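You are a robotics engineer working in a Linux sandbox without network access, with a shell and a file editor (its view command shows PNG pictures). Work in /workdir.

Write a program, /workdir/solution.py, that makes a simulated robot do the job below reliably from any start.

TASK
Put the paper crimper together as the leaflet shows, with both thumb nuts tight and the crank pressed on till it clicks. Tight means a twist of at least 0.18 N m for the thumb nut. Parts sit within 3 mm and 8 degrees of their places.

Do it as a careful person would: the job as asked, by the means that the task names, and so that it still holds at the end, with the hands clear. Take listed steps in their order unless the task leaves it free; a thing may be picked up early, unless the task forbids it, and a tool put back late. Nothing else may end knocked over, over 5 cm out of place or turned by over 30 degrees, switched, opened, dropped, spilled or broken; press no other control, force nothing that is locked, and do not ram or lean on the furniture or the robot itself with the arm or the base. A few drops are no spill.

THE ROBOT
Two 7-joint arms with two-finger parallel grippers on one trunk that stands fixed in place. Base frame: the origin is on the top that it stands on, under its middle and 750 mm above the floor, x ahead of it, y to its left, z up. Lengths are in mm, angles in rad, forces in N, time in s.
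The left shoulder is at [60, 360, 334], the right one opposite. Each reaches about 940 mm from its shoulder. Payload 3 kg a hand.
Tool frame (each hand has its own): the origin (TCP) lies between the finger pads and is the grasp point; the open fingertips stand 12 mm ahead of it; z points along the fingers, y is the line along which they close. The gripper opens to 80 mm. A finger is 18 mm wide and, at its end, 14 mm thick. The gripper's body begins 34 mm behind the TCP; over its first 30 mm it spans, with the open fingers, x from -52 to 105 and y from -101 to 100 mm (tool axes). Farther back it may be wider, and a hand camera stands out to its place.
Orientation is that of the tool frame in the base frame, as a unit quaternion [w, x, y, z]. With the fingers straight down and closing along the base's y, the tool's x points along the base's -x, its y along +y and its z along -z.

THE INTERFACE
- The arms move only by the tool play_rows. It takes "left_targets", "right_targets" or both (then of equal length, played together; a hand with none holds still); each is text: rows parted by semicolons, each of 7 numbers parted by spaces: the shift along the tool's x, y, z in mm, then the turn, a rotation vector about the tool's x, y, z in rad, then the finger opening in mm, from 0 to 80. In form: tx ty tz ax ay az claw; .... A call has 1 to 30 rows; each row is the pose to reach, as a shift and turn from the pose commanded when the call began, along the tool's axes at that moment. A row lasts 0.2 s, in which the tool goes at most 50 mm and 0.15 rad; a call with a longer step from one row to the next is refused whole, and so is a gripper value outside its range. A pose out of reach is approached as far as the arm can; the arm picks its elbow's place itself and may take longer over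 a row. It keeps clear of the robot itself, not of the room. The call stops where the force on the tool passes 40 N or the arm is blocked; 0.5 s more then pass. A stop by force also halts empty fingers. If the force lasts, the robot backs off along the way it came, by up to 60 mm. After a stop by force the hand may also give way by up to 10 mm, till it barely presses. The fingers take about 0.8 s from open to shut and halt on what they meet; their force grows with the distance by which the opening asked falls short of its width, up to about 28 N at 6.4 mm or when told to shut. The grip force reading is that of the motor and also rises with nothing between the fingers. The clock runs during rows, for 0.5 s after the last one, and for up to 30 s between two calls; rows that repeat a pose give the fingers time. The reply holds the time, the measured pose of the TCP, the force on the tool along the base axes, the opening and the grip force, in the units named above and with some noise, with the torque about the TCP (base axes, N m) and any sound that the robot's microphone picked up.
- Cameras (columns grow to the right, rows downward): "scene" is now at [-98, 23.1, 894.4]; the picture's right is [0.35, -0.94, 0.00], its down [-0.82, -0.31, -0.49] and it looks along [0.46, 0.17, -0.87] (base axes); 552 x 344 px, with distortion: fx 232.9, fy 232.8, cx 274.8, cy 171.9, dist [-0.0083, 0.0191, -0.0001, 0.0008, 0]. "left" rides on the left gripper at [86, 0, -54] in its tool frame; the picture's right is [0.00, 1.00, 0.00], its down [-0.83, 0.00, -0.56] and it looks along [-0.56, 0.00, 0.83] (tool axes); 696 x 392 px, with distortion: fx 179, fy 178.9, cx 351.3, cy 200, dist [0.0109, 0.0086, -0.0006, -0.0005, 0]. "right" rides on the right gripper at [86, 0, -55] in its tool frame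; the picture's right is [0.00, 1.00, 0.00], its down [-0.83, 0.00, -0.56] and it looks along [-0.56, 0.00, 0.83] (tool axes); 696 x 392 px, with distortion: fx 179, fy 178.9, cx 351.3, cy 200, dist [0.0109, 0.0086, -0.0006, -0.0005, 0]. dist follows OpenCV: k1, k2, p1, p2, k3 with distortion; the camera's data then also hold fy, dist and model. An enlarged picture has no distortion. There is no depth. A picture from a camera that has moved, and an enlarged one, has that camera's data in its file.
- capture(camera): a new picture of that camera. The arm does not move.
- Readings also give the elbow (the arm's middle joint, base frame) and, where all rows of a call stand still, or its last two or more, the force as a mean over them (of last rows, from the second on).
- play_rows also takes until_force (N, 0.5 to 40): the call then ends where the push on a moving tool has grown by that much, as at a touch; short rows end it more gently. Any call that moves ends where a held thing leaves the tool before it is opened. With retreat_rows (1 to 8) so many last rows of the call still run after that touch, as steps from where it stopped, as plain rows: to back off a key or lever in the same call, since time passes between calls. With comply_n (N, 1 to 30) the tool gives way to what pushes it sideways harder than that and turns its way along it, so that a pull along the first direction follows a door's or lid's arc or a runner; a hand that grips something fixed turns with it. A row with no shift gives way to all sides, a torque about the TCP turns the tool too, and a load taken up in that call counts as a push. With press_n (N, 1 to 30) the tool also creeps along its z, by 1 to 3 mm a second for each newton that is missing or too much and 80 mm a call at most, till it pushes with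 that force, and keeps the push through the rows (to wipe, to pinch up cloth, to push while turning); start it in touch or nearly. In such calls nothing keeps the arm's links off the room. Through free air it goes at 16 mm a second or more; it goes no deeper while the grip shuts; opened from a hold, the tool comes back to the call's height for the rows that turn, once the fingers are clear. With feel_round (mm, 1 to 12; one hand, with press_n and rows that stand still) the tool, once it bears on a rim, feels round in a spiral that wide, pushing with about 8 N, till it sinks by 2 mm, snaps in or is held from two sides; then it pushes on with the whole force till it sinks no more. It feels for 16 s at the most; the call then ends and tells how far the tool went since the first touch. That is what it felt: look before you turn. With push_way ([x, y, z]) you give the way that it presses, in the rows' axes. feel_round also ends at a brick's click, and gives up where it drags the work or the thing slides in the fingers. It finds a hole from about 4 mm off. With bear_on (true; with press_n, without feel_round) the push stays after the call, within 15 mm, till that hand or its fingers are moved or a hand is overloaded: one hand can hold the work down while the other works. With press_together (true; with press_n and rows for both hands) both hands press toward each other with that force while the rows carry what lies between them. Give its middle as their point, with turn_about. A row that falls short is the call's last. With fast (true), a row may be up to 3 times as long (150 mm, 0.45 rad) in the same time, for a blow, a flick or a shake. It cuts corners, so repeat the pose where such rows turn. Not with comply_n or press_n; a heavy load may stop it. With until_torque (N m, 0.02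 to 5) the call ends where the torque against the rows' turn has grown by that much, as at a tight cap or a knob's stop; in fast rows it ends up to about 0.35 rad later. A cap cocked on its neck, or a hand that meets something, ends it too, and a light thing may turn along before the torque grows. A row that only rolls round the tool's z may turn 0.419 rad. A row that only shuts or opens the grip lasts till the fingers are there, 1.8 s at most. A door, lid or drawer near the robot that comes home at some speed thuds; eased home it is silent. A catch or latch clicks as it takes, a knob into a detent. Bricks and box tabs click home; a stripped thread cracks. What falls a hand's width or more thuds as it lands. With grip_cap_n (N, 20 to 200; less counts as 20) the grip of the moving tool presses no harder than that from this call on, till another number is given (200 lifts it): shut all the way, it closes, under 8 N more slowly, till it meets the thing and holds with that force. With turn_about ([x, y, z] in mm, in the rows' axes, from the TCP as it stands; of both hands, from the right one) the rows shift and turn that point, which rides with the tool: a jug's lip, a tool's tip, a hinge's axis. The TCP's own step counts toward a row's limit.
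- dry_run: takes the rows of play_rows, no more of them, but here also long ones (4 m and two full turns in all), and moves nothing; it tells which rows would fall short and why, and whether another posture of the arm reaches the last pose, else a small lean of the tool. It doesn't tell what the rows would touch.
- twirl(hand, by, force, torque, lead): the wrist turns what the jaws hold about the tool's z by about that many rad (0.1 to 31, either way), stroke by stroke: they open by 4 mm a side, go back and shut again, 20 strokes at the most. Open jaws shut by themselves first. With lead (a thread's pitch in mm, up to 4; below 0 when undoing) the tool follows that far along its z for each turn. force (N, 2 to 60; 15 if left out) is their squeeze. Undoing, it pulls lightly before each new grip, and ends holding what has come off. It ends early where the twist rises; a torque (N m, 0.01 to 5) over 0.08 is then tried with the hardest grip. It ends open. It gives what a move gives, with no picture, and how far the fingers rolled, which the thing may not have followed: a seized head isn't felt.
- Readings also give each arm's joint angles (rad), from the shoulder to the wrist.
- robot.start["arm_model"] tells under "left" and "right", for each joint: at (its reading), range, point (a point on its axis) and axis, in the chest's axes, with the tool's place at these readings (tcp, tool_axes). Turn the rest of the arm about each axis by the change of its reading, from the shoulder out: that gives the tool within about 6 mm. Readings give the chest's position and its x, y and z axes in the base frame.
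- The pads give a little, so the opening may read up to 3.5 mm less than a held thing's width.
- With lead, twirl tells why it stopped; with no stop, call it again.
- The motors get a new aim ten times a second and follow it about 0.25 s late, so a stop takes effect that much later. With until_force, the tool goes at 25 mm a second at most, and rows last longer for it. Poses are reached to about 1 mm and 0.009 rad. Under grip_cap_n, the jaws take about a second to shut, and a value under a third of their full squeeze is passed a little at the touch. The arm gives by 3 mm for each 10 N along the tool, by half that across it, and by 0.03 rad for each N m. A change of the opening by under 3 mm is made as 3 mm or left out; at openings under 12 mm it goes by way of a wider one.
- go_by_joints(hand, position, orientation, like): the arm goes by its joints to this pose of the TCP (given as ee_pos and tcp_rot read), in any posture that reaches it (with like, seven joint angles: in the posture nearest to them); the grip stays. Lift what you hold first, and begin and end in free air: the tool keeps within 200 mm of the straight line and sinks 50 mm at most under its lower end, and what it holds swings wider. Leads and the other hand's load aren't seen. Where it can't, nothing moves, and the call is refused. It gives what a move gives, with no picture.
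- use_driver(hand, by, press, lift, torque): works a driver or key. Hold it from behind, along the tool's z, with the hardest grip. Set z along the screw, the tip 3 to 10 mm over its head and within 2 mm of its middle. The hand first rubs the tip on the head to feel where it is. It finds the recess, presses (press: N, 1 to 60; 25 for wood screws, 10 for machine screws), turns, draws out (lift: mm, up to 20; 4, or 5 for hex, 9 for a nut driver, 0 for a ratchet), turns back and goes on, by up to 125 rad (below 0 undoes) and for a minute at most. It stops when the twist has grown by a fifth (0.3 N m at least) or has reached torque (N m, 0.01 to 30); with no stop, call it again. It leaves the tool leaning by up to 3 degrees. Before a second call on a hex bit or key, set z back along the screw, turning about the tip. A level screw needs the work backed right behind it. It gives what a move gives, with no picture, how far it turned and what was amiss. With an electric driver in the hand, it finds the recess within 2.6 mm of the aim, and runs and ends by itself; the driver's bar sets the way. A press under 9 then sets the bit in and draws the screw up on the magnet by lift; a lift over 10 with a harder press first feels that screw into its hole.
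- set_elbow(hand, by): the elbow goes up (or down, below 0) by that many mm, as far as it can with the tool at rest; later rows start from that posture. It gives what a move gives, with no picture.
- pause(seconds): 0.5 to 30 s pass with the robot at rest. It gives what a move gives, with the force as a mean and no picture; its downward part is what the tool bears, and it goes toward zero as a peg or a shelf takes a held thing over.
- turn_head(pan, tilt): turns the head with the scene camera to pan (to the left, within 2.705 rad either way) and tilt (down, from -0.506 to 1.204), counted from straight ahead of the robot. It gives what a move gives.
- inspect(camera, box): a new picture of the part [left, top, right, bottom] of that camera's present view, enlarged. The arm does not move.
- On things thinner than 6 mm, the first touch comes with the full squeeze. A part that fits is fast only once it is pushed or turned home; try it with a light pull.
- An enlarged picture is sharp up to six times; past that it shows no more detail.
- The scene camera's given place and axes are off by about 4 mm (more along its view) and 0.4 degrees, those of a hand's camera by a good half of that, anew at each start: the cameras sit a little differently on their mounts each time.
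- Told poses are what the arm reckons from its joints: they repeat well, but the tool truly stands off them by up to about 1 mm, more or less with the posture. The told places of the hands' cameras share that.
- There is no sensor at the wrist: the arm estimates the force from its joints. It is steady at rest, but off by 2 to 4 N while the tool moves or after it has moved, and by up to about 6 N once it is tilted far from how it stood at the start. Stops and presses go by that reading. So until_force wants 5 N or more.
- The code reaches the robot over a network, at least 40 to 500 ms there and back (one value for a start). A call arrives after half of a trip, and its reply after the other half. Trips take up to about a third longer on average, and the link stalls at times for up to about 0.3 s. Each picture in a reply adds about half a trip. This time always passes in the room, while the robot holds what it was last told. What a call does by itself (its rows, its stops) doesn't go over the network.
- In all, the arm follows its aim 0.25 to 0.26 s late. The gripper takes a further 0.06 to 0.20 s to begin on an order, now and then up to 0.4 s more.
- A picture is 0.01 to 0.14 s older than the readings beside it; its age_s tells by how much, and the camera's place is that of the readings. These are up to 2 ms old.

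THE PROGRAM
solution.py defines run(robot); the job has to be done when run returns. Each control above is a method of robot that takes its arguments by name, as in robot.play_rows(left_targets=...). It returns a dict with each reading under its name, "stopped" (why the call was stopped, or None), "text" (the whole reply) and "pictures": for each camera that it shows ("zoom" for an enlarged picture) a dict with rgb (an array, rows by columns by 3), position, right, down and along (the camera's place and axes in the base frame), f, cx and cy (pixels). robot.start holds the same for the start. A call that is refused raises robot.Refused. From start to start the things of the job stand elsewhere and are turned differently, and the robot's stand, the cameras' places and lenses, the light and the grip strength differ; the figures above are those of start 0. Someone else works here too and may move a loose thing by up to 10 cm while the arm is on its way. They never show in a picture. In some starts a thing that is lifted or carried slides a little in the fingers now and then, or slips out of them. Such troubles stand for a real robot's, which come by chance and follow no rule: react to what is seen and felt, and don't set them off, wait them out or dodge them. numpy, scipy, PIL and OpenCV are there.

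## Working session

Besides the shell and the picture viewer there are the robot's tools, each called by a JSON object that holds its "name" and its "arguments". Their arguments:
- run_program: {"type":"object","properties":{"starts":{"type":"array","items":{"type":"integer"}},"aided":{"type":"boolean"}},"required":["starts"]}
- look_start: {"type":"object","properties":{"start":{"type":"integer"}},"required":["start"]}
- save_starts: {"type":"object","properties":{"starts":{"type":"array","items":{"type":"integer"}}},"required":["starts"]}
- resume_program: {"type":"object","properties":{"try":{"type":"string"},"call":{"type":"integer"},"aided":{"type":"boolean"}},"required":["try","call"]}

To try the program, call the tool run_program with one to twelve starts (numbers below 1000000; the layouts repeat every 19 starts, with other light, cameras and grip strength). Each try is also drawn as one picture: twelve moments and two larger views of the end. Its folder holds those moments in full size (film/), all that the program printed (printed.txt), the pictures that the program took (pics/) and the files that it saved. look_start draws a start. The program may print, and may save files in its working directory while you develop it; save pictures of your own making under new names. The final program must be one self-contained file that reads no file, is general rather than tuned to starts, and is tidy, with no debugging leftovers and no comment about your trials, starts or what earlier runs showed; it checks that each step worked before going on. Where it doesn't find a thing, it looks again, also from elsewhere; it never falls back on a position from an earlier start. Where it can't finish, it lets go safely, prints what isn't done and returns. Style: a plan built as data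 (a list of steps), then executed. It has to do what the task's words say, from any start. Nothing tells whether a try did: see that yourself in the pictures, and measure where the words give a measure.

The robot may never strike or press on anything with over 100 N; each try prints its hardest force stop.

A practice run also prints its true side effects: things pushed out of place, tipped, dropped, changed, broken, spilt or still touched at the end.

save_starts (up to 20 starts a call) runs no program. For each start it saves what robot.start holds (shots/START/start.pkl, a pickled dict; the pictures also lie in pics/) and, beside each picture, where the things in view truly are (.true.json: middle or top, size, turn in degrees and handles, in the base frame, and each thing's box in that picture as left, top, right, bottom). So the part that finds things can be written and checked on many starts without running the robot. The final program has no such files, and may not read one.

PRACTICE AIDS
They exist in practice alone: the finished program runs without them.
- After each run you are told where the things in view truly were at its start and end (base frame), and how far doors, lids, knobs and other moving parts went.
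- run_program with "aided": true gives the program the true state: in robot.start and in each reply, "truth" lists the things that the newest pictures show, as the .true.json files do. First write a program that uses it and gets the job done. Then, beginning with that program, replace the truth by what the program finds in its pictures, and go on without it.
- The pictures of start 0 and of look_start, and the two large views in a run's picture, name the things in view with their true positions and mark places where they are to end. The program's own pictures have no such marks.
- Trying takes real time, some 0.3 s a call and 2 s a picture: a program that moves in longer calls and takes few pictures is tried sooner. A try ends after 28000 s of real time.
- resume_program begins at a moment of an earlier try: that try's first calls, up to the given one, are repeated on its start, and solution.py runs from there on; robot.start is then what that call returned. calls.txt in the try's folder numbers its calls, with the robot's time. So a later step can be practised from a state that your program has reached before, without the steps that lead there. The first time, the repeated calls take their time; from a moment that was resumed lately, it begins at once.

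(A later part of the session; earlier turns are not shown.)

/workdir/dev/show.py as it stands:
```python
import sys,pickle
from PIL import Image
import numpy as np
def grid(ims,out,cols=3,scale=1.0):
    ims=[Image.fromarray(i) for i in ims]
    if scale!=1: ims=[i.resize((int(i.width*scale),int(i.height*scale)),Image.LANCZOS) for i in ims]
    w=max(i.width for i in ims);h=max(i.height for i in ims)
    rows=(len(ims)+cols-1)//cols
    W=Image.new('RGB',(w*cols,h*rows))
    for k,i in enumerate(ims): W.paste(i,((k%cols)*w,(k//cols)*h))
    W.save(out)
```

```bash
cd /workdir && cat dev/exp_lib.py dev/exp3.py dev/env.py dev/t6.py
```

```text
import pickle, time
np.set_printoptions(precision=2,suppress=True,linewidth=220)
CAMERA = pose([86,0,-54.5],Rotation.from_matrix(np.c_[[0,1,0],[-.8267,0,-.5626],[-.5626,0,.8267]]).as_matrix())
class World:
    def __init__(s,robot):
        s.r=robot; s.last=robot.start; s.truth=[]; s.log=[]; s.take(robot.start)
    def take(s,rep):
        if 'left_ee_pos' in rep: s.last=rep
        if rep.get('truth'): s.truth=rep['truth']
        return rep
    def true(s,name,k=0): return [t for t in s.truth if t['name']==name][k]
    def tell(s,*names,near=80):
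        print('   TRUE',[(t['name'],t['centre'],t.get('yaw'),t.get('tilt'),t.get('now')) for t in s.truth if any(n in t["name"] for n in names) and t["centre"][1]>-200])
class Arm:
    def __init__(s,W,side):
        s.W=W;s.r=W.r;s.side=side;s.w=80;s.chain=Chain(W.r.start,side);s.eye=np.eye(4); s.verbose=False; s.C=s.T
        s.lens=W.r.start['pictures'][side]
    def rd(s,k): return s.W.last[s.side+'_'+k]
    @property
    def T(s):
        q=s.rd('tcp_rot'); return pose(s.rd('ee_pos'),Rotation.from_quat([*q[1:],q[0]]).as_matrix())
    def rep(s,what,G=None,force=False):
        l=s.W.last
        notes=[x for x in l['text'].split('\n') if not x.startswith(('left_','right_','chest','clock','head','left joints','right joints'))]; notes=[x[:300] for x in notes if not x.startswith(('stops so far','stopped'))]
        if s.verbose or force or notes or l['stopped']:
            e='' if G is None else 'err %s %s'%(s.T[:3,3]-G[:3,3],np.degrees(untwist(s.T@inv(G))[3:]))
            print(s.side[0],what,s.T[:3,3],e,'F',s.rd('ft_force'),'T',s.rd('torque'),'w',s.rd('width'),s.rd('gripper_force'),'t',l['clock'],(l['stopped'] or '')[:110],notes or '')
    def rows(s,rows,**kw):
        l=s.W.take(s.r.play_rows(**{s.side+'_targets':';'.join(' '.join('%.4f'%v for v in r) for r in rows)},**kw))
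        s.C=s.C@twist(np.array(rows[-1][:6]))
        if l['stopped'] or 'out of reach' in l['text'] or 'press_n' in kw or 'comply_n' in kw: s.C=s.T
        elif norm(l[s.side+'_ft_force'])<6:
            lim=np.r_[[.7]*3,[.006]*3]; s.C=s.T@twist(np.clip(untwist(inv(s.T)@s.C),-lim,lim))
        return l
    def move(s,G=None,w=None,step=45,hold=0,say=False,**kw):
        G=s.C if G is None else G
        s.w=s.w if w is None else w
        while True:
            v=untwist(inv(s.C)@G)
            n=max(1,int(np.ceil(max(norm(v[:3])/step,norm(v[3:])/0.14)))); m=min(n,30-hold)
            rows=[np.r_[v*k/n,s.w] for k in range(1,m+1)]; rows+=[rows[-1]]*hold
            l=s.rows(rows,**kw); s.rep('move',G,say)
            if l['stopped'] or m==n or 'out of reach' in l['text']: return l
    def fine(s,G):
        s.go(G,q=s.rd('joint angles'),say=True)
    def park(s):
        s.move(pose([300,s.T[1,3]*.5,350],s.C[:3,:3])) if s.T[2,3]<340 else None
        s.go(q=[-.9,-.6,0,2.42,0,1.32,0]); s.go(q=[-2.3,-.6,0,2.42,0,1.32,0])
    def unpark(s): s.go(q=[-.6,-.6,0,2.42,0,1.32,0])
    def grip(s,w,**kw):
        s.w=w; s.rows([np.r_[np.zeros(6),w]]*2,**kw); s.rep('grip',None,True)
    def ik(s,G):
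        sg=-1 if s.side=='left' else 1
        az=np.arctan2(G[1,3]+sg*360,G[0,3]-60)*sg
        seeds=np.array([[az,0,0,2.2,a,1,b] for a in (0,-1.5,1.5) for b in(-2.6,-.8,1)])
        q,m=s.chain.solve(np.tile(G,(9,1,1)),seeds)
        b=(np.minimum(m,.5)-.05*np.abs(q[:,2])-.03*np.abs(q[:,4])).argmax()
        return q[b],m[b]
    def go(s,G=None,q=None,say=False):
        if q is None: q,m=s.ik(G)
        if G is None: G=s.chain.forward(np.array([q],float))[0][0]
        x=Rotation.from_matrix(G[:3,:3]).as_quat()
        s.W.take(s.r.go_by_joints(hand=s.side,position=G[:3,3].tolist(),orientation=[float(v) for v in (x[3],*x[:3])],like=[float(v) for v in q]))
        s.rep('go',G,say); s.C=G.copy()
    def look(s,X,margin=6,tag=''):
        d=carry(inv(s.T@CAMERA),X); uv=s.lens['f']*d[:,:2]/np.maximum(d[:,2:],10)+[s.lens['cx'],s.lens['cy']]
        m=margin*s.lens['f']/d[:,2].mean(); lo,hi=uv.min(0)-m,uv.max(0)+m
        size=np.array([696,392]); h=size/2*np.clip(((hi-lo)/size).max(),1/6,1); c=np.clip((lo+hi)/2,h,size-h)
        r=s.W.take(s.r.inspect(camera=s.side,box=[int(round(v)) for v in (*(c-h),*(c+h))]))
        z=r['pictures']['zoom']; v=View(z,s.eye); v.screens=[(finger_shape(s.rd('width')),s.T)]
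        s.W.log.append(dict(z,tag=tag,side=s.side,tool=s.T,width=s.rd('width'),eye=s.eye,truth=r.get('truth')))
        return v
def show(T): return '%s lean %.2f yaw %.2f'%(T[:3,3],lean(T),heading(T))
def draw(view,items,around=()):
    img=view.rgb.copy()
    for (shape,T),col in zip(items,[(0,255,0),(0,255,255),(255,0,255),(255,255,0)]*9):
        for u in view.seen(shape,T,around)[1]: cv2.circle(img,tuple(int(round(v*16)) for v in u),12,col,-1,cv2.LINE_AA,4)
    return img
_n=[0]
def save(name,view,items,around=()):
    _n[0]+=1; cv2.imwrite('o%03d_%s.png'%(_n[0],name.replace(' ','_')),draw(view,items,around)[:,:,::-1])
def truepose(t,shape):
    return pose(t['centre'])@turn('z',t['yaw'])@pose(-shape.middle*[0,0,1])
def calibrate(a,B,around=(),extra=False):
    y0=heading(B)%180-(180 if a.side=='left' else 0); sg=1 if a.side=='right' else -1
    vs=[]
    for dy,pitch in ((0,0),(-90*sg,0),(-150*sg,0))+(((-90*sg,35),(-90*sg,-15)) if extra else ()):
        G=downward(B[:3,3]+[0,0,25],y0+dy,pitch)@shift(z=-100)
        a.move(G,w=70); vs.append(a.look(carry(B,SHAPES['base'].skin),4,'base'))
    fv=[a.look(carry(a.T,finger_shape(70).edges[:,:3]),6,'pads')]
    a.eye,B=fit_mount(vs[:3],B,around,fv)
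    print('eye',a.side,untwist(a.eye)*[1,1,1,100,100,100],'base',show(B),'support',[round(support([v],SHAPES['base'],B),2) for v in vs[:3]],support(fv,*fv[0].screens[0]))
    for v in vs:
        v.pose=v.told@a.eye; print('   single',show(fit([v],SHAPES['base'],B,[3,3,3,2,2,2])))
    save('pads',fv[0],[fv[0].screens[0]])
    return B

def run(robot):
    try: main(robot)
    finally: pickle.dump(WW[0].log,open('log.pkl','wb'))
WW=[]
def main(robot):
    W=World(robot); WW.append(W); L=Arm(W,'left');R=Arm(W,'right')
    for a in (L,R): a.move(pose([*a.T[:2,3],345],a.T[:3,:3]))
    L.park(); R.go(q=[-.3,-.6,0,2.42,0,1.32,0])
    W.take(robot.capture(camera='scene')); TR=W.truth
    def tr(n,k=0): return [t for t in TR if t['name']==n][k]
    B=truepose(tr('crimper base'),SHAPES['base']); B[2,3]=0
    R.go(downward(B[:3,3]+[0,0,250],heading(B)%180))
    B=calibrate(R,B)
    yb=heading(B)%180
    placed=[]
    def pick(a,name,P,yaw,z,w,d=50,hov=115):
        S=SHAPES[name]
        a.move(downward(P[:3,3]+[0,0,hov],yaw+d),w=w); v1=a.look(carry(P,S.skin),10,name)
        a.move(downward(P[:3,3]+[0,0,hov],yaw)); v2=a.look(carry(P,S.skin),10,name)
        P=fit([v1,v2],S,P,[5,5,.3,.5,.5,10]); print(name,show(P),support([v1,v2],S,P))
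        if 'roller' in name: yaw=yaw+wrap(heading(P)+90+TOOTH/2-yaw,TOOTH)
        if 'bridge' in name: yaw=yaw+wrap(heading(P)-yaw,180)
        a.move(downward(P[:3,3]+[0,0,z+25],yaw)); G=downward(P[:3,3]+[0,0,z],yaw); a.move(G,step=15,say=True)
        a.grip(0); H=inv(a.T)@P
        a.move(shift(z=120)@G)
        return H
    def held(a,name,H):
        S=SHAPES[name]
        v=a.look(carry(a.T@H,S.skin),6,'held'); P2=fit([v],S,a.T@H,[1,1,.3,.3,.3,3]); H2=inv(a.T)@P2
        print('held',H[:3,3],H2[:3,3],show(P2),support([v],S,P2)); save('held',v,[(S,P2)])
        return H2
    def rebase(a,B,extra=()):
        vb=a.look(carry(B,SHAPES['base'].skin),4,'base'); B=fit([vb],SHAPES['base'],B,[3,3,.1,.1,.1,2],placed+list(extra)); print('base',show(B))
        save('base',vb,[(SHAPES['base'],B)]+placed,placed+list(extra)); return B
    for name,px,yaw in(('idler roller',-PIN_X,110),('drive roller',PIN_X,80)):
        S=SHAPES[name]
        H=pick(R,name,truepose(tr(name),S),yaw,34,64,d=-30)
        R.move(downward(carry(B,[px,0,PLATE_TOP+110]),yb),say=True)
        H2=held(R,name,H); B=rebase(R,B,[(S,R.T@H2)])
        seat=B@shift(px,0,PLATE_TOP+.6)
        yawp=heading(downward([0,0,0],yb)@H2)
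        if not placed: yawp+=wrap(heading(B)-yawp,TOOTH)
        if placed:
            ph=heading(placed[0][1])-heading(B); want=heading(B)+TOOTH/2-ph
            yawp+=wrap(want-yawp,TOOTH)
        def tool(h,dx=0): return pose(seat[:3,3]+[dx,0,h])@turn('z',yawp)@inv(H2)
        if not placed:
            for dx in (2.0,1.3):
                R.move(tool(23,dx)); R.fine(tool(23,dx)); print('dx',dx)
                R.move(tool(13,dx),step=1,until_force=6,say=True)
                R.move(shift(z=10)@R.C)
                B=rebase(R,B,[(S,R.T@H2)]); seat=B@shift(px,0,PLATE_TOP+.6)
        else:
            R.move(tool(39)); R.fine(tool(39)); R.move(tool(30),step=1.5,until_force=6,say=True)
        R.move(tool(22),say=True)
        R.move(tool(-2),step=1.5,until_force=6,say=True)
        print('   at height',(R.T@H2)[2,3]-seat[2,3]); P=R.T@H2
        R.grip(60); R.move(shift(z=70)@R.C)
        v=R.look(carry(P,S.skin),10,name); P=fit([v],S,P,[2,2,2,3,3,10]); print('placed',show(inv(B)@P),support([v],S,P)); W.tell('base','roller')
        placed.append((S,P))
    R.park(); L.unpark(); L.go(downward(B[:3,3]+[0,0,250],yb-180))
    B=calibrate(L,B,placed)
    for k,px in enumerate((-POST_X,POST_X)):
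        name='sleeve'; S=SHAPES[name]
        H=pick(L,name,truepose(tr('spacer sleeve',1-k),S),-80,33,34,d=30)
        L.move(downward(carry(B,[px,0,POST_TOP+60]),yb-180),say=True)
        H2=held(L,name,H); B=rebase(L,B,[(S,L.T@H2)])
        seat=B@shift(px,0,PLATE_TOP); yawp=heading(downward([0,0,0],yb-180)@H2)
        def tool(h,dx=0): return pose(seat[:3,3]+[dx,0,h])@turn('z',yawp)@inv(H2)
        L.move(tool(63)); L.fine(tool(63))
        L.move(tool(50),step=1.5,until_force=9,say=True)
        L.move(shift(z=-52)@L.C,step=4,until_force=9,comply_n=4,say=True)
        print('   at height',(L.T@H2)[2,3]-seat[2,3]); P=L.T@H2
        L.grip(32); L.move(shift(z=80)@L.C)
        v=L.look(carry(P,S.skin),10,name); P=fit([v],S,P,[2,2,2,3,3,.1],placed); print('placed',show(inv(B)@P),support([v],S,P,placed)); W.tell('base','sleeve')
        placed.append((S,P))
    L.park(); R.unpark(); R.go(downward(B[:3,3]+[0,0,250],yb))
    name='bridge'; S=SHAPES[name]
    H=pick(R,name,truepose(tr('bridge plate'),S),90,14.5,44,d=-50)
    R.move(downward(carry(B,[0,0,POST_TOP+50]),yb),say=True)
    H2=held(R,name,H); B=rebase(R,B,[(S,R.T@H2)])
    seat=B@shift(0,0,PLATE_TOP+39); yawp=heading(B)+wrap(heading(R.T@H2)-heading(B)+90,180)*0+(0 if abs(wrap(heading(R.T@H2)-heading(B)))<90 else 180)
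    def tool(h,dx=0): return pose(seat[:3,3]+[dx,0,h])@turn('z',yawp)@inv(H2)
    R.move(tool(28)); R.fine(tool(28))
    R.move(tool(-2),step=1.2,until_force=6,say=True)
    print('   at height',(R.T@H2)[2,3]-seat[2,3]); P=R.T@H2
    R.grip(44); R.move(shift(z=70)@R.C)
    v=R.look(carry(P,S.skin),10,name); P=fit([v],S,P,[2,2,2,3,3,3],placed); print('placed',show(inv(B)@P),support([v],S,P,placed)); W.tell('base','bridge','roller')
    save('bridge',v,[(S,P)],placed)
    placed.append((S,P))
    R.park(); L.unpark(); L.go(downward(B[:3,3]+[0,0,250],yb-180))
    for k,px in enumerate((-POST_X,POST_X)):
        name='thumb nut'; S=SHAPES[name]
        H=pick(L,name,truepose(tr('thumb nut',k),S),-80,17,44,d=30,hov=100)
        L.move(downward(carry(B,[px,0,POST_TOP+50]),yb-180),say=True)
        H2=held(L,name,H); B=rebase(L,B,[(S,L.T@H2)])
        seat=B@shift(px,0,POST_TOP); yawp=heading(downward([0,0,0],yb-180)@H2)
        def tool(h,dx=0): return pose(seat[:3,3]+[dx,0,h])@turn('z',yawp)@inv(H2)
        L.move(tool(4)); L.move(tool(4),say=True)
        pickle.dump(dict(start=robot.start,B=B,H=H2,eyes=(L.eye,R.eye),placed=[p[1] for p in placed],C=L.C,TR=TR),open('state.pkl','wb')); return
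import pickle,sys,glob,time
sys.path.insert(0,"/workdir/dev")
for f in sorted(glob.glob('/workdir/src/[1-5]*.py')): exec(open(f).read())
from show import grid
np.set_printoptions(precision=2,suppress=True,linewidth=200)
def show(T): return '%s lean %.2f yaw %.2f'%(T[:3,3],lean(T),heading(T))
def draw(view,items,around=()):
    img=view.rgb.copy()
    for (shape,T),col in zip(items,[(0,255,0),(0,255,255),(255,0,255),(255,255,0)]*9):
        for u in view.seen(shape,T,around)[1]: cv2.circle(img,tuple(int(round(v*16)) for v in u),14,col,-1,cv2.LINE_AA,4)
    return img
exec(open('dev/env.py').read())
D=pickle.load(open('dev/survey.pkl','rb'))
TN={'base':'crimper base','leaflet':'crimper leaflet','bridge':'bridge plate','sleeve':'spacer sleeve'}
OUT={}
for s in map(int,sys.argv[1:]):
    t1=t0=time.time(); vs=[View(z,np.eye(4)) for z in D[s]['tiles']]; S=Survey(vs,(70,540,-440,500)); things=[]; ln='%d'%s
    for kind in LOOKS:
        for k in range(3 if kind in('sleeve','thumb nut') else 1):
            t0=time.time(); th=S.find(kind,things)
            if th is None: ln+='|-'; continue
            tr=[t for t in D[s]['truth'] if t['name']==TN.get(kind,kind)]
            t=min(tr,key=lambda t:norm(th.middle[:2]-t['centre'][:2])) if tr else None
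            p=carry(th.pose,th.shape.skin); mid=(p.min(0)+p.max(0))/2
            off=(mid[:2]-t['centre'][:2]) if kind=='base' else off; ln+='|%s %.0f %.0f'%(kind[:2],100*th.merit[1],100*th.merit[2])+(' e%.0f'%norm(mid[:2]-t['centre'][:2]-off)+(' t%.0f/%.0f'%(lean(th.pose),t.get('tilt',0)) if abs(wrap(lean(th.pose)-t.get('tilt',0),180))>8 and kind!='leaflet' else '') if t else '')
            if k<2: things.append(th); S.cover(th)
    print(ln,'%.0fs'%(time.time()-t1)); OUT[s]=things
    ims=[draw(v,[tuple(t) for t in things],things) for v in vs]; grid(ims,'dev/m1.png',3,1)
```

View /workdir/start0/pics/000_scene.png

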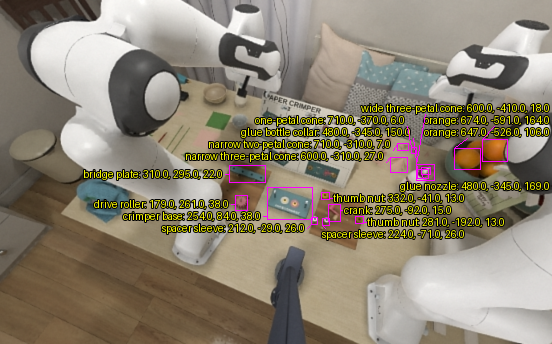

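```bash
cd /workdir && ls runs | tr '\n' ' '; ls runs/023* ; cat dev/exp4.py dev/exp7.py; python3 -c "
import pickle
D=pickle.load(open('dev/survey.pkl','rb'))
for t in D[9]['truth']: print({k:v for k,v in t.items() if k not in('box',)})
import json
s=pickle.load(open('shots/0/start.pkl','rb'))
print(s.keys()); print(s['arm_model']); print({k:(v if k!='rgb' else v.shape) for k,v in s['pictures']['left'].items()})
"
```

```text
002_start1 003_start1 004_start1 005_start2 006_start2 007_start16 007_start8 007_start9 008_start7 009_start7 010_start7 011_start7 012_start0 012_start1 012_start2 012_start3 012_start4 012_start5 012_start6 012_start7 012_start8 012_start9 013_start10 013_start11 013_start12 013_start13 013_start14 013_start15 013_start17 013_start18 014_start4 015_start4 016_start4 017_start4 018_start4 019_start4 020_start4 021_start4 022_start4 023_start4 calls.txt
film
film.png
log.pkl
pics
printed.txt
solution.py
def main(robot):
    W=World(robot); WW.append(W); L=Arm(W,'left');R=Arm(W,'right')
    for a in (L,R): a.move(pose([*a.T[:2,3],345],a.T[:3,:3]))
    L.park();R.park()
    W.take(robot.turn_head(pan=0.0,tilt=1.15))
    cam=W.take(robot.capture(camera='scene'))['pictures']['scene']; T=W.truth
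    W.log.append(dict(cam,tag='full',truth=T))
    A=np.c_[cam['right'],cam['down'],cam['along']]
    size=np.array(cam['rgb'].shape[1::-1]); h=size/2*cam['f']/1230
    for x in (200,380):
        for y in (320,30,-260):
            d=(np.array([x,y,0])-cam['position'])@A; c=cam['f']*d[:2]/d[2]+[cam['cx'],cam['cy']]
            z=W.take(robot.inspect(camera='scene',box=[int(round(v)) for v in (*(c-h),*(c+h))]))
            W.log.append(dict(z['pictures']['zoom'],tag='tile',truth=z.get('truth')))
def main(robot):
    st=pickle.load(open('/workdir/runs/014_start4/state.pkl','rb'))
    W=World(robot); WW.append(W)
    class Fake: start=st['start']
    W.r=Fake; L=Arm(W,'left'); W.r=robot; L.r=robot; L.eye=st['eyes'][0]
    print(L.chain.low,L.chain.high)
    L.C=L.T; L.w=39.5
    def see():
        W.take(robot.capture(camera='left')); print('      ',[(t['name'][-4:],t['centre'],t['yaw']) for t in W.truth if t['name'] in('thumb nut','crimper base') and t['centre'][1]>-100],'q',np.array(L.rd('joint angles')))
    def say(w):
        l=W.last; print(w,L.T[:3,3],'%.1f'%heading(L.T),'F',L.rd('ft_force'),'T',L.rd('torque'),'w',L.rd('width'),L.rd('gripper_force'),'t',l['clock'],(l['stopped'] or '')[:60],[x[:150] for x in l['text'].split('\n') if 'reach' in x or 'sound' in x.lower() or 'heard' in x])
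    z=np.zeros(6)
    def back(a):
        n=int(np.ceil(a/.41)); L.rows([np.r_[z,36]]+[np.r_[0,0,0,0,0,-a*j/n,36] for j in range(1,n+1)]+[np.r_[0,0,0,0,0,-a,36],np.r_[0,0,0,0,0,-a,0]])
    def fwd(a,rate=.41,hold=0,**kw):
        n=int(np.ceil(a/rate)); r=[np.r_[0,0,1.25*a*j/n/6.283,0,0,a*j/n,0] for j in range(1,n+1)]; L.rows(r+[r[-1]]*hold,**kw)
    def tz():
        r=[W.take(robot.pause(seconds=.5))['left_torque'][2] for _ in range(5)]; return np.mean(r)
    for k in range(5):
        back(3.8); fwd(3.8)
    L.grip(36); L.rows([np.r_[0,0,0,0,0,-.3*j,36] for j in (1,2,3,4,5,6,7,8,8,8)]); L.grip(0)
    def tz():
        r=[W.last['left_torque'][2],W.take(robot.pause(seconds=.5))['left_torque'][2]]; W.take(robot.capture(camera='left')); return np.mean(r)
    for k in range(16):
        a=.12 if k else .4
        L.rows([np.r_[0,0,0,0,0,a,0]]); snd=[x for x in W.last['text'].split('\n') if not x.startswith(('left','right','chest','head','clock'))]; t=tz()
        print('%.1f tz %.2f'%(heading(L.T),t),L.rd('ft_force'),[(t['centre'],t['yaw']) for t in W.truth if t['name'] in('thumb nut','crimper base') and t['centre'][1]>-100],snd)
        if t>1: break
    L.grip(36); print('open',tz())
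{'name': 'crimper base', 'centre': [310.0, 44.0, 38.0], 'size': [165.0, 85.0, 75.0], 'yaw': -91.0, 'tilt': 0, 'foot_top_z': [0.0, 75.0]}
{'name': 'idler roller', 'centre': [218.0, 345.0, 28.0], 'size': [47.0, 46.0, 48.0], 'yaw': -171.0, 'tilt': 12, 'foot_top_z': [-1.0, 57.0]}
{'name': 'drive roller', 'centre': [285.0, 231.0, 38.0], 'size': [47.0, 46.0, 63.0], 'yaw': 6.0, 'tilt': 0, 'foot_top_z': [6.0, 69.0]}
{'name': 'spacer sleeve', 'centre': [193.0, -234.0, 8.0], 'size': [18.0, 18.0, 39.0], 'yaw': -94.0, 'tilt': 90, 'foot_top_z': [-3.0, 20.0]}
{'name': 'spacer sleeve', 'centre': [406.0, -95.0, 26.0], 'size': [18.0, 18.0, 39.0], 'yaw': -176.0, 'tilt': 0, 'foot_top_z': [6.0, 45.0]}
{'name': 'bridge plate', 'centre': [360.0, 245.0, 22.0], 'size': [156.0, 28.0, 8.0], 'yaw': -90.0, 'tilt': 0, 'foot_top_z': [18.0, 26.0]}
{'name': 'thumb nut', 'centre': [367.0, -264.0, 8.0], 'size': [28.0, 28.0, 14.0], 'yaw': -34.0, 'tilt': 7, 'foot_top_z': [-1.0, 17.0]}
{'name': 'thumb nut', 'centre': [297.0, -242.0, 13.0], 'size': [28.0, 28.0, 14.0], 'yaw': -23.0, 'tilt': 0, 'foot_top_z': [6.0, 20.0]}
{'name': 'crank', 'centre': [297.0, -181.0, 15.0], 'size': [52.0, 18.0, 48.0], 'yaw': -135.0, 'tilt': 90, 'foot_top_z': [5.0, 24.0]}
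{'name': 'glue nozzle', 'centre': [530.0, -395.0, 169.0], 'moves': 'turns', 'axis': [0.0, 0.0, 1.0], 'pivot': [530.0, -395.0, 158.0], 'now': 120.0, 'shut_open': [0.0, 120.0]}
{'name': 'glue bottle collar', 'centre': [530.0, -395.0, 150.0], 'size': [29.0, 28.0, 16.0], 'yaw': -128.0, 'tilt': 0, 'foot_top_z': [142.0, 158.0]}
{'name': 'glue bottle', 'centre': [530.0, -395.0, 78.0], 'size': [61.0, 41.0, 155.0], 'yaw': -128.0, 'tilt': 0, 'foot_top_z': [0.0, 155.0]}
{'name': 'crimper leaflet', 'centre': [547.0, 52.0, 133.0], 'size': [420.0, 193.0, 265.0], 'yaw': -85.0, 'tilt': 0, 'foot_top_z': [0.0, 265.0]}
{'name': 'narrow three-petal cone', 'centre': [650.0, -360.0, 27.0], 'corners': [[688.0, -353.0, 3.0], [662.0, -325.0, 0.0], [611.0, -348.0, 1.0], [659.0, -401.0, 1.0]], 'top_z': 58.0, 'own_corners': [[624.0, -332.0, 2.0], [638.0, -398.0, 2.0], [675.0, -388.0, 2.0], [680.0, -333.0, 1.0]], 'lies_open': 0.67}
{'name': 'flattened three-petal cone', 'centre': [650.0, -260.0, 12.0], 'corners': [[701.0, -304.0, 5.0], [645.0, -238.0, 4.0], [612.0, -271.0, 15.0], [653.0, -305.0, 0.0]], 'top_z': 53.0, 'own_corners': [[642.0, -239.0, 1.0], [615.0, -288.0, 0.0], [701.0, -304.0, 5.0], [647.0, -239.0, 3.0]], 'lies_open': 0.64}
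{'name': 'fittings board', 'centre': [315.0, -165.0, 12.0], 'size': [180.0, 200.0, 24.0], 'yaw': -90.0, 'tilt': 0, 'foot_top_z': [0.0, 24.0]}
dict_keys(['stopped', 'text', 'clock', 'left_ee_pos', 'left_tcp_rot', 'left_ft_force', 'left_torque', 'left_width', 'left_gripper_force', 'left_joint angles', 'left_elbow', 'right_ee_pos', 'right_tcp_rot', 'right_ft_force', 'right_torque', 'right_width', 'right_gripper_force', 'right_joint angles', 'right_elbow', 'chest position', 'chest axes', 'head pan, tilt', 'pictures', 'arm_model'])
{'left': {'at': [0.02182, -0.17191, 0.02827, 2.41519, 0.00855, 0.89762, 0.04695], 'range': [[-2.86234, 2.86234], [-1.72788, 1.72788], [-2.86234, 2.86234], [0.10472, 3.03687], [-2.86234, 2.86234], [-0.57596, 3.12414], [-3.64774, 2.07694]], 'point': [[60.0, 360.0, 0.0], [60.0, 360.0, 0.0], [5.9, 361.2, 311.4], [87.1, 357.1, 325.5], [438.5, 340.4, 150.8], [438.5, 340.4, 150.8], [526.5, 336.3, 43.9]], 'axis': [[0.0, 0.0, -1.0], [0.0218, 0.9998, 0.0], [0.1711, -0.0037, -0.9852], [0.0497, 0.9988, 0.0048], [-0.7815, 0.0359, 0.6229], [0.0443, 0.999, -0.0019], [-0.0007, 0.002, 1.0]], 'slides': [False, False, False, False, False, False, False], 'tcp': [526.6, 336.1, -56.1], 'tool_axes': [[-1.0, -0.0026, -0.0007], [-0.0026, 1.0, -0.002], [0.0007, -0.002, -1.0]]}, 'right': {'at': [0.02601, 0.3084, -0.0288, 1.80048, 0.01012, 1.03341, -0.00681], 'range': [[-2.86234, 2.86234], [-1.72788, 1.72788], [-2.86234, 2.86234], [0.10472, 3.03687], [-2.86234, 2.86234], [-0.57596, 3.12414], [-3.64774, 2.07694]], 'point': [[60.0, -360.0, 0.0], [60.0, -360.0, 0.0], [155.9, -357.5, 301.1], [234.5, -357.8, 276.1], [606.5, -359.5, 150.2], [606.5, -359.5, 150.2], [694.5, -360.1, 43.2]], 'axis': [[0.0, 0.0, 1.0], [-0.0259, 0.9997, 0.0], [0.3034, 0.0079, 0.9528], [0.0015, 1.0, -0.0087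], [0.8588, -0.0057, -0.5123], [0.0066, 1.0, 0.0], [-0.0004, 0.0, -1.0]], 'slides': [False, False, False, False, False, False, False], 'tcp': [694.4, -360.1, -56.8], 'tool_axes': [[-1.0, -0.0002, 0.0004], [-0.0002, 1.0, 0.0], [-0.0004, 0.0, -1.0]]}}
{'position': array([440.3, 335.9, 332.7]), 'right': array([-0.0042,  1.    , -0.0025]), 'down': array([0.8265, 0.0049, 0.5629]), 'along': array([ 5.629e-01,  3.000e-04, -8.265e-01]), 'f': 179.0, 'cx': 351.3, 'cy': 200.0, 'fy': 178.9, 'dist': array([ 0.0109,  0.0086, -0.0006, -0.0005,  0.    ]), 'model': 'radial', 'age_s': 0.038, 'rgb': (392, 696, 3)}
```

```bash
cd /workdir && grep -E "^(r|l) (go|move)" runs/011_start7/printed.txt | cut -c1-170 | head -14; echo; cut -c1-150 runs/023_start4/printed.txt | tail -19; cat dev/t3.py; head -5 runs/023_start4/calls.txt | cut -c1-200; python3 -c "
import pickle,numpy as np
for s in range(0,19,3):
    d=pickle.load(open(f'shots/{s}/start.pkl','rb')); print(s,d['chest position'],d['arm_model']['left']['point'][0],[(k,round(p['f']),p['rgb'].shape) for k,p in d['pictures'].items()])
D=pickle.load(open('dev/survey.pkl','rb')); print({k:(v if k!='rgb' else v.shape) for k,v in D[0]['tiles'][0].items() if k!='truth'})
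"
```

```text
r move [241.3 324.2 121.2] err [-0.18  0.3  56.06] [  0.25  -0.06 -10.91] F [-0.7, 0.1, 0.9] T [0.04, -0.11, 0.05] w 64.0 0.1 t 29.3  ["right hand out of reach, approache
r move [241.2 324.  119.6] err [-0.28  0.1  79.46] [  0.25  -0.06 -10.91] F [-0.4, -0.2, 0.6] T [0.09, -0.07, 0.13] w 64.0 0.0 t 30.3  ["right hand out of reach, approach
r move [240.7 323.9 129.7] err [ -0.78   0.   -30.44] [ 0.25 -0.06 -8.08] F [-0.6, -0.4, 0.2] T [-0.02, -0.05, -0.01] w 0.0 27.7 t 33.0  ['right hand out of reach, approa
r move [304.9  55.7 126.8] err [ 0.53 -0.42  1.8 ] [ 0.    0.16 -0.02] F [0.1, 0.0, 1.1] T [0.0, 0.04, 0.01] w 0.0 28.8 t 35.2  
r go [307.   55.1 151.7] err [-0.07 -0.05 -0.56] [-0.33 -0.09  0.14] F [0.2, 0.4, 0.7] T [0.03, 0.01, -0.02] w 0.0 28.1 t 38.3  
r move [307.3  55.3 142. ] err [ 0.23  0.15 -0.26] [-0.17 -0.1   0.14] F [-0.8, 0.7, 0.0] T [0.07, -0.25, 0.07] w 0.0 28.5 t 41.2  
r go [307.   55.2 152.2] err [ 0.23  0.07 -0.04] [-0.17 -0.1   0.14] F [-0.8, 0.2, 0.3] T [0.07, -0.16, -0.01] w 0.0 28.6 t 44.5  
r move [307.1  55.3 142.4] err [0.33 0.17 0.16] [-0.17 -0.1   0.14] F [-0.9, -0.5, 0.5] T [0.1, -0.09, 0.16] w 0.0 28.2 t 47.5  
r go [306.6  55.1 152.4] err [ 0.38 -0.04  0.16] [-0.17 -0.1   0.14] F [-1.5, 0.1, -0.4] T [0.1, -0.1, 0.06] w 0.0 28.7 t 50.8  
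r move [306.   55.5 141.8] err [-0.22  0.36 -0.44] [-0.33 -0.09 -0.03] F [-0.2, 0.0, 1.1] T [0.02, -0.01, 0.13] w 0.0 28.3 t 53.5  
r move [304.7  55.3 150.7] err [-0.63  0.35 -0.51] [-0.17 -0.1   0.14] F [-0.3, -1.2, 0.5] T [0.17, -0.02, 0.06] w 0.0 28.8 t 56.0  
r move [305.5  55.  127.3] err [0.17 0.05 0.09] [-0.17 -0.1   0.14] F [0.4, 0.1, 0.3] T [0.09, -0.05, 0.03] w 0.0 27.9 t 60.1  
r move [300.7 205.   42.3] err [0.24 0.12 0.07] [-0.16  0.04  0.07] F [-0.2, 0.8, 0.2] T [0.07, -0.05, 0.08] w 63.7 0.1 t 70.3  
r move [303.9  12.2 124.4] err [-0.32 -0.91 -0.46] [ 0.16 -0.32 -0.1 ] F [-0.4, 0.4, 1.0] T [0.06, 0.0, 0.03] w 0.0 28.9 t 75.2  

l grip [305.6  96.2  79.6]  F [0.4, 1.5, -0.3] T [-0.13, 0.1, 0.01] w 25.2 35.1 t 323.4  
58.3 tz 0.04 [-0.1, 0.5, 0.6] [([304.0, 33.0, 38.0], -92.0), ([306.0, 97.0, 70.0], -54.0)] []
51.7 tz 0.10 [-1.0, 0.2, 1.3] [([304.0, 33.0, 38.0], -92.0), ([306.0, 97.0, 70.0], -61.0)] []
44.7 tz 0.06 [0.5, -0.8, 0.5] [([304.0, 33.0, 38.0], -92.0), ([306.0, 97.0, 70.0], -68.0)] []
37.9 tz 0.03 [0.3, -2.1, 1.6] [([304.0, 33.0, 38.0], -92.0), ([306.0, 97.0, 70.0], -74.0)] []
31.1 tz 0.24 [-0.8, -1.7, 1.1] [([304.0, 33.0, 38.0], -92.0), ([306.0, 97.0, 70.0], -81.0)] []
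24.2 tz 0.23 [0.3, 0.1, 1.2] [([304.0, 33.0, 38.0], -92.0), ([306.0, 97.0, 70.0], -87.0)] []
17.5 tz 0.27 [1.7, 0.5, -0.5] [([304.0, 33.0, 38.0], -92.0), ([306.0, 97.0, 70.0], -93.0)] []
10.9 tz 0.47 [-0.2, -0.1, 1.6] [([304.0, 33.0, 38.0], -92.0), ([306.0, 97.0, 70.0], -96.0)] []
3.7 tz 0.35 [-1.5, 0.0, 1.7] [([304.0, 33.0, 38.0], -92.0), ([306.0, 97.0, 70.0], -96.0)] []
-3.4 tz 0.27 [1.0, 0.0, 1.0] [([304.0, 33.0, 38.0], -92.0), ([306.0, 97.0, 70.0], -97.0)] []
-10.4 tz 0.01 [1.7, 1.0, 3.1] [([304.0, 33.0, 38.0], -92.0), ([306.0, 97.0, 70.0], -97.0)] []
-17.7 tz -0.14 [0.2, -0.1, 1.9] [([304.0, 33.0, 38.0], -92.0), ([306.0, 97.0, 70.0], -96.0)] []
-24.5 tz -0.11 [-0.3, 0.5, 3.1] [([304.0, 33.0, 38.0], -92.0), ([306.0, 97.0, 70.0], -96.0)] []
-30.5 tz 0.23 [0.8, -1.3, 1.7] [([304.0, 33.0, 38.0], -92.0), ([306.0, 97.0, 70.0], -96.0)] []
-37.4 tz 0.29 [0.9, 0.0, 1.8] [([304.0, 33.0, 38.0], -92.0), ([306.0, 97.0, 70.0], -97.0)] []
-44.7 tz 0.15 [1.1, -1.4, 2.1] [([304.0, 33.0, 38.0], -92.0), ([306.0, 97.0, 70.0], -97.0)] []
l grip [305.7  96.5  79.2]  F [-0.2, -0.9, 2.2] T [0.02, 0.0, -0.04] w 36.0 0.1 t 357.9  
open -0.04
exec(open('dev/env.py').read())
def marks(rt=3,zt=75,rp=3,zp=35,zd=15.55,rods=False,plate=False):
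    e=[];R=[]
    for s in(-1,1):
        e+=[ring(s*PIN_X,0,zd,16.75,40),ring(s*PIN_X,0,zd+.55,8,20),ring(s*PIN_X,0,zp,rp,20),ring(s*POST_X,0,zt,rt,32)]
        R+=[(s*PIN_X,0,4,16.5,zp-1),(s*POST_X,0,4,16.5,zt-1)]
    if plate: e+=[rectangle(-82.1, 82.1, -42.2, 42.2, PLATE_TOP - 0.1, 16)]
    return Shape(e,R,[(-82.1,82.1,-42.2,42.2,.6,15.4)],R if rods else ())
old=SHAPES['base']
for run,B0 in(('008_start7',(304,35,-91)),('011_start7',(304,35,-91)),('014_start4',(304,32,-92))):
  L=pickle.load(open(f'runs/{run}/log.pkl','rb'))
  k=[z['tag'] for z in L].index('pads')
  for nm,S in(('old',old),('marks',marks()),('rods',marks(rods=True))):
    SHAPES['base']=S
    def mk(z,eye=np.eye(4)):
        v=View(z,eye); v.screens=[(finger_shape(z['width']),z['tool'])]; return v
    vs=[mk(z) for z in L[:k]]; fv=[mk(L[k])]
    B=pose([*B0[:2],0])@turn('z',B0[2])
    eye,B=fit_mount(vs[:3],B,(),fv)
    print(run,nm,untwist(eye)*[1,1,1,100,100,100],show(B),[round(float(support([v],S,B)),2) for v in vs[:3]],round(support(fv,*fv[0].screens[0]),2))
    print('      ',*[ (fit([mk(z,eye)],S,B,[3,3,3,.01,.01,2])[:3,3]-B[:3,3]) for z in L[:k]],'|',*[ (fit([mk(z,eye)],S,B,[3,3,.01,.01,.01,2])[:2,3]-B[:2,3]) for z in L[:k]])
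1 1.0 s play_rows
2 2.0 s play_rows
3 4.7 s go_by_joints
4 7.7 s go_by_joints
5 9.0 s go_by_joints
0 [-0.0, 0.0, 334.1] [60.0, 360.0, 0.0] [('scene', 233, (344, 552, 3)), ('right', 179, (392, 696, 3)), ('left', 179, (392, 696, 3))]
3 [-0.0, -0.0, 334.1] [60.0, 360.0, 0.0] [('scene', 217, (344, 552, 3)), ('right', 179, (392, 696, 3)), ('left', 179, (392, 696, 3))]
6 [0.1, 0.0, 334.1] [60.0, 360.0, 0.0] [('scene', 274, (344, 552, 3)), ('right', 179, (392, 696, 3)), ('left', 179, (392, 696, 3))]
9 [0.0, -0.0, 334.0] [60.0, 360.0, 0.0] [('scene', 252, (344, 552, 3)), ('right', 179, (392, 696, 3)), ('left', 179, (392, 696, 3))]
12 [0.0, -0.0, 334.1] [60.0, 360.0, 0.0] [('scene', 218, (344, 552, 3)), ('right', 179, (392, 696, 3)), ('left', 179, (392, 696, 3))]
15 [0.0, 0.1, 333.8] [60.0, 360.0, 0.0] [('scene', 242, (344, 552, 3)), ('right', 179, (392, 696, 3)), ('left', 179, (392, 696, 3))]
18 [-0.1, -0.0, 334.0] [60.0, 360.0, 0.0] [('scene', 269, (344, 552, 3)), ('right', 179, (392, 696, 3)), ('left', 179, (392, 696, 3))]
{'position': array([-99.8,   0. , 889. ]), 'right': array([ 7.e-04, -1.e+00,  0.e+00]), 'down': array([-9.125e-01, -7.000e-04, -4.091e-01]), 'along': array([ 4.091e-01,  3.000e-04, -9.125e-01]), 'f': 1233.6, 'cx': 699.1, 'cy': 53.2, 'age_s': 0.026, 'rgb': (347, 552, 3), 'tag': 'tile'}
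```

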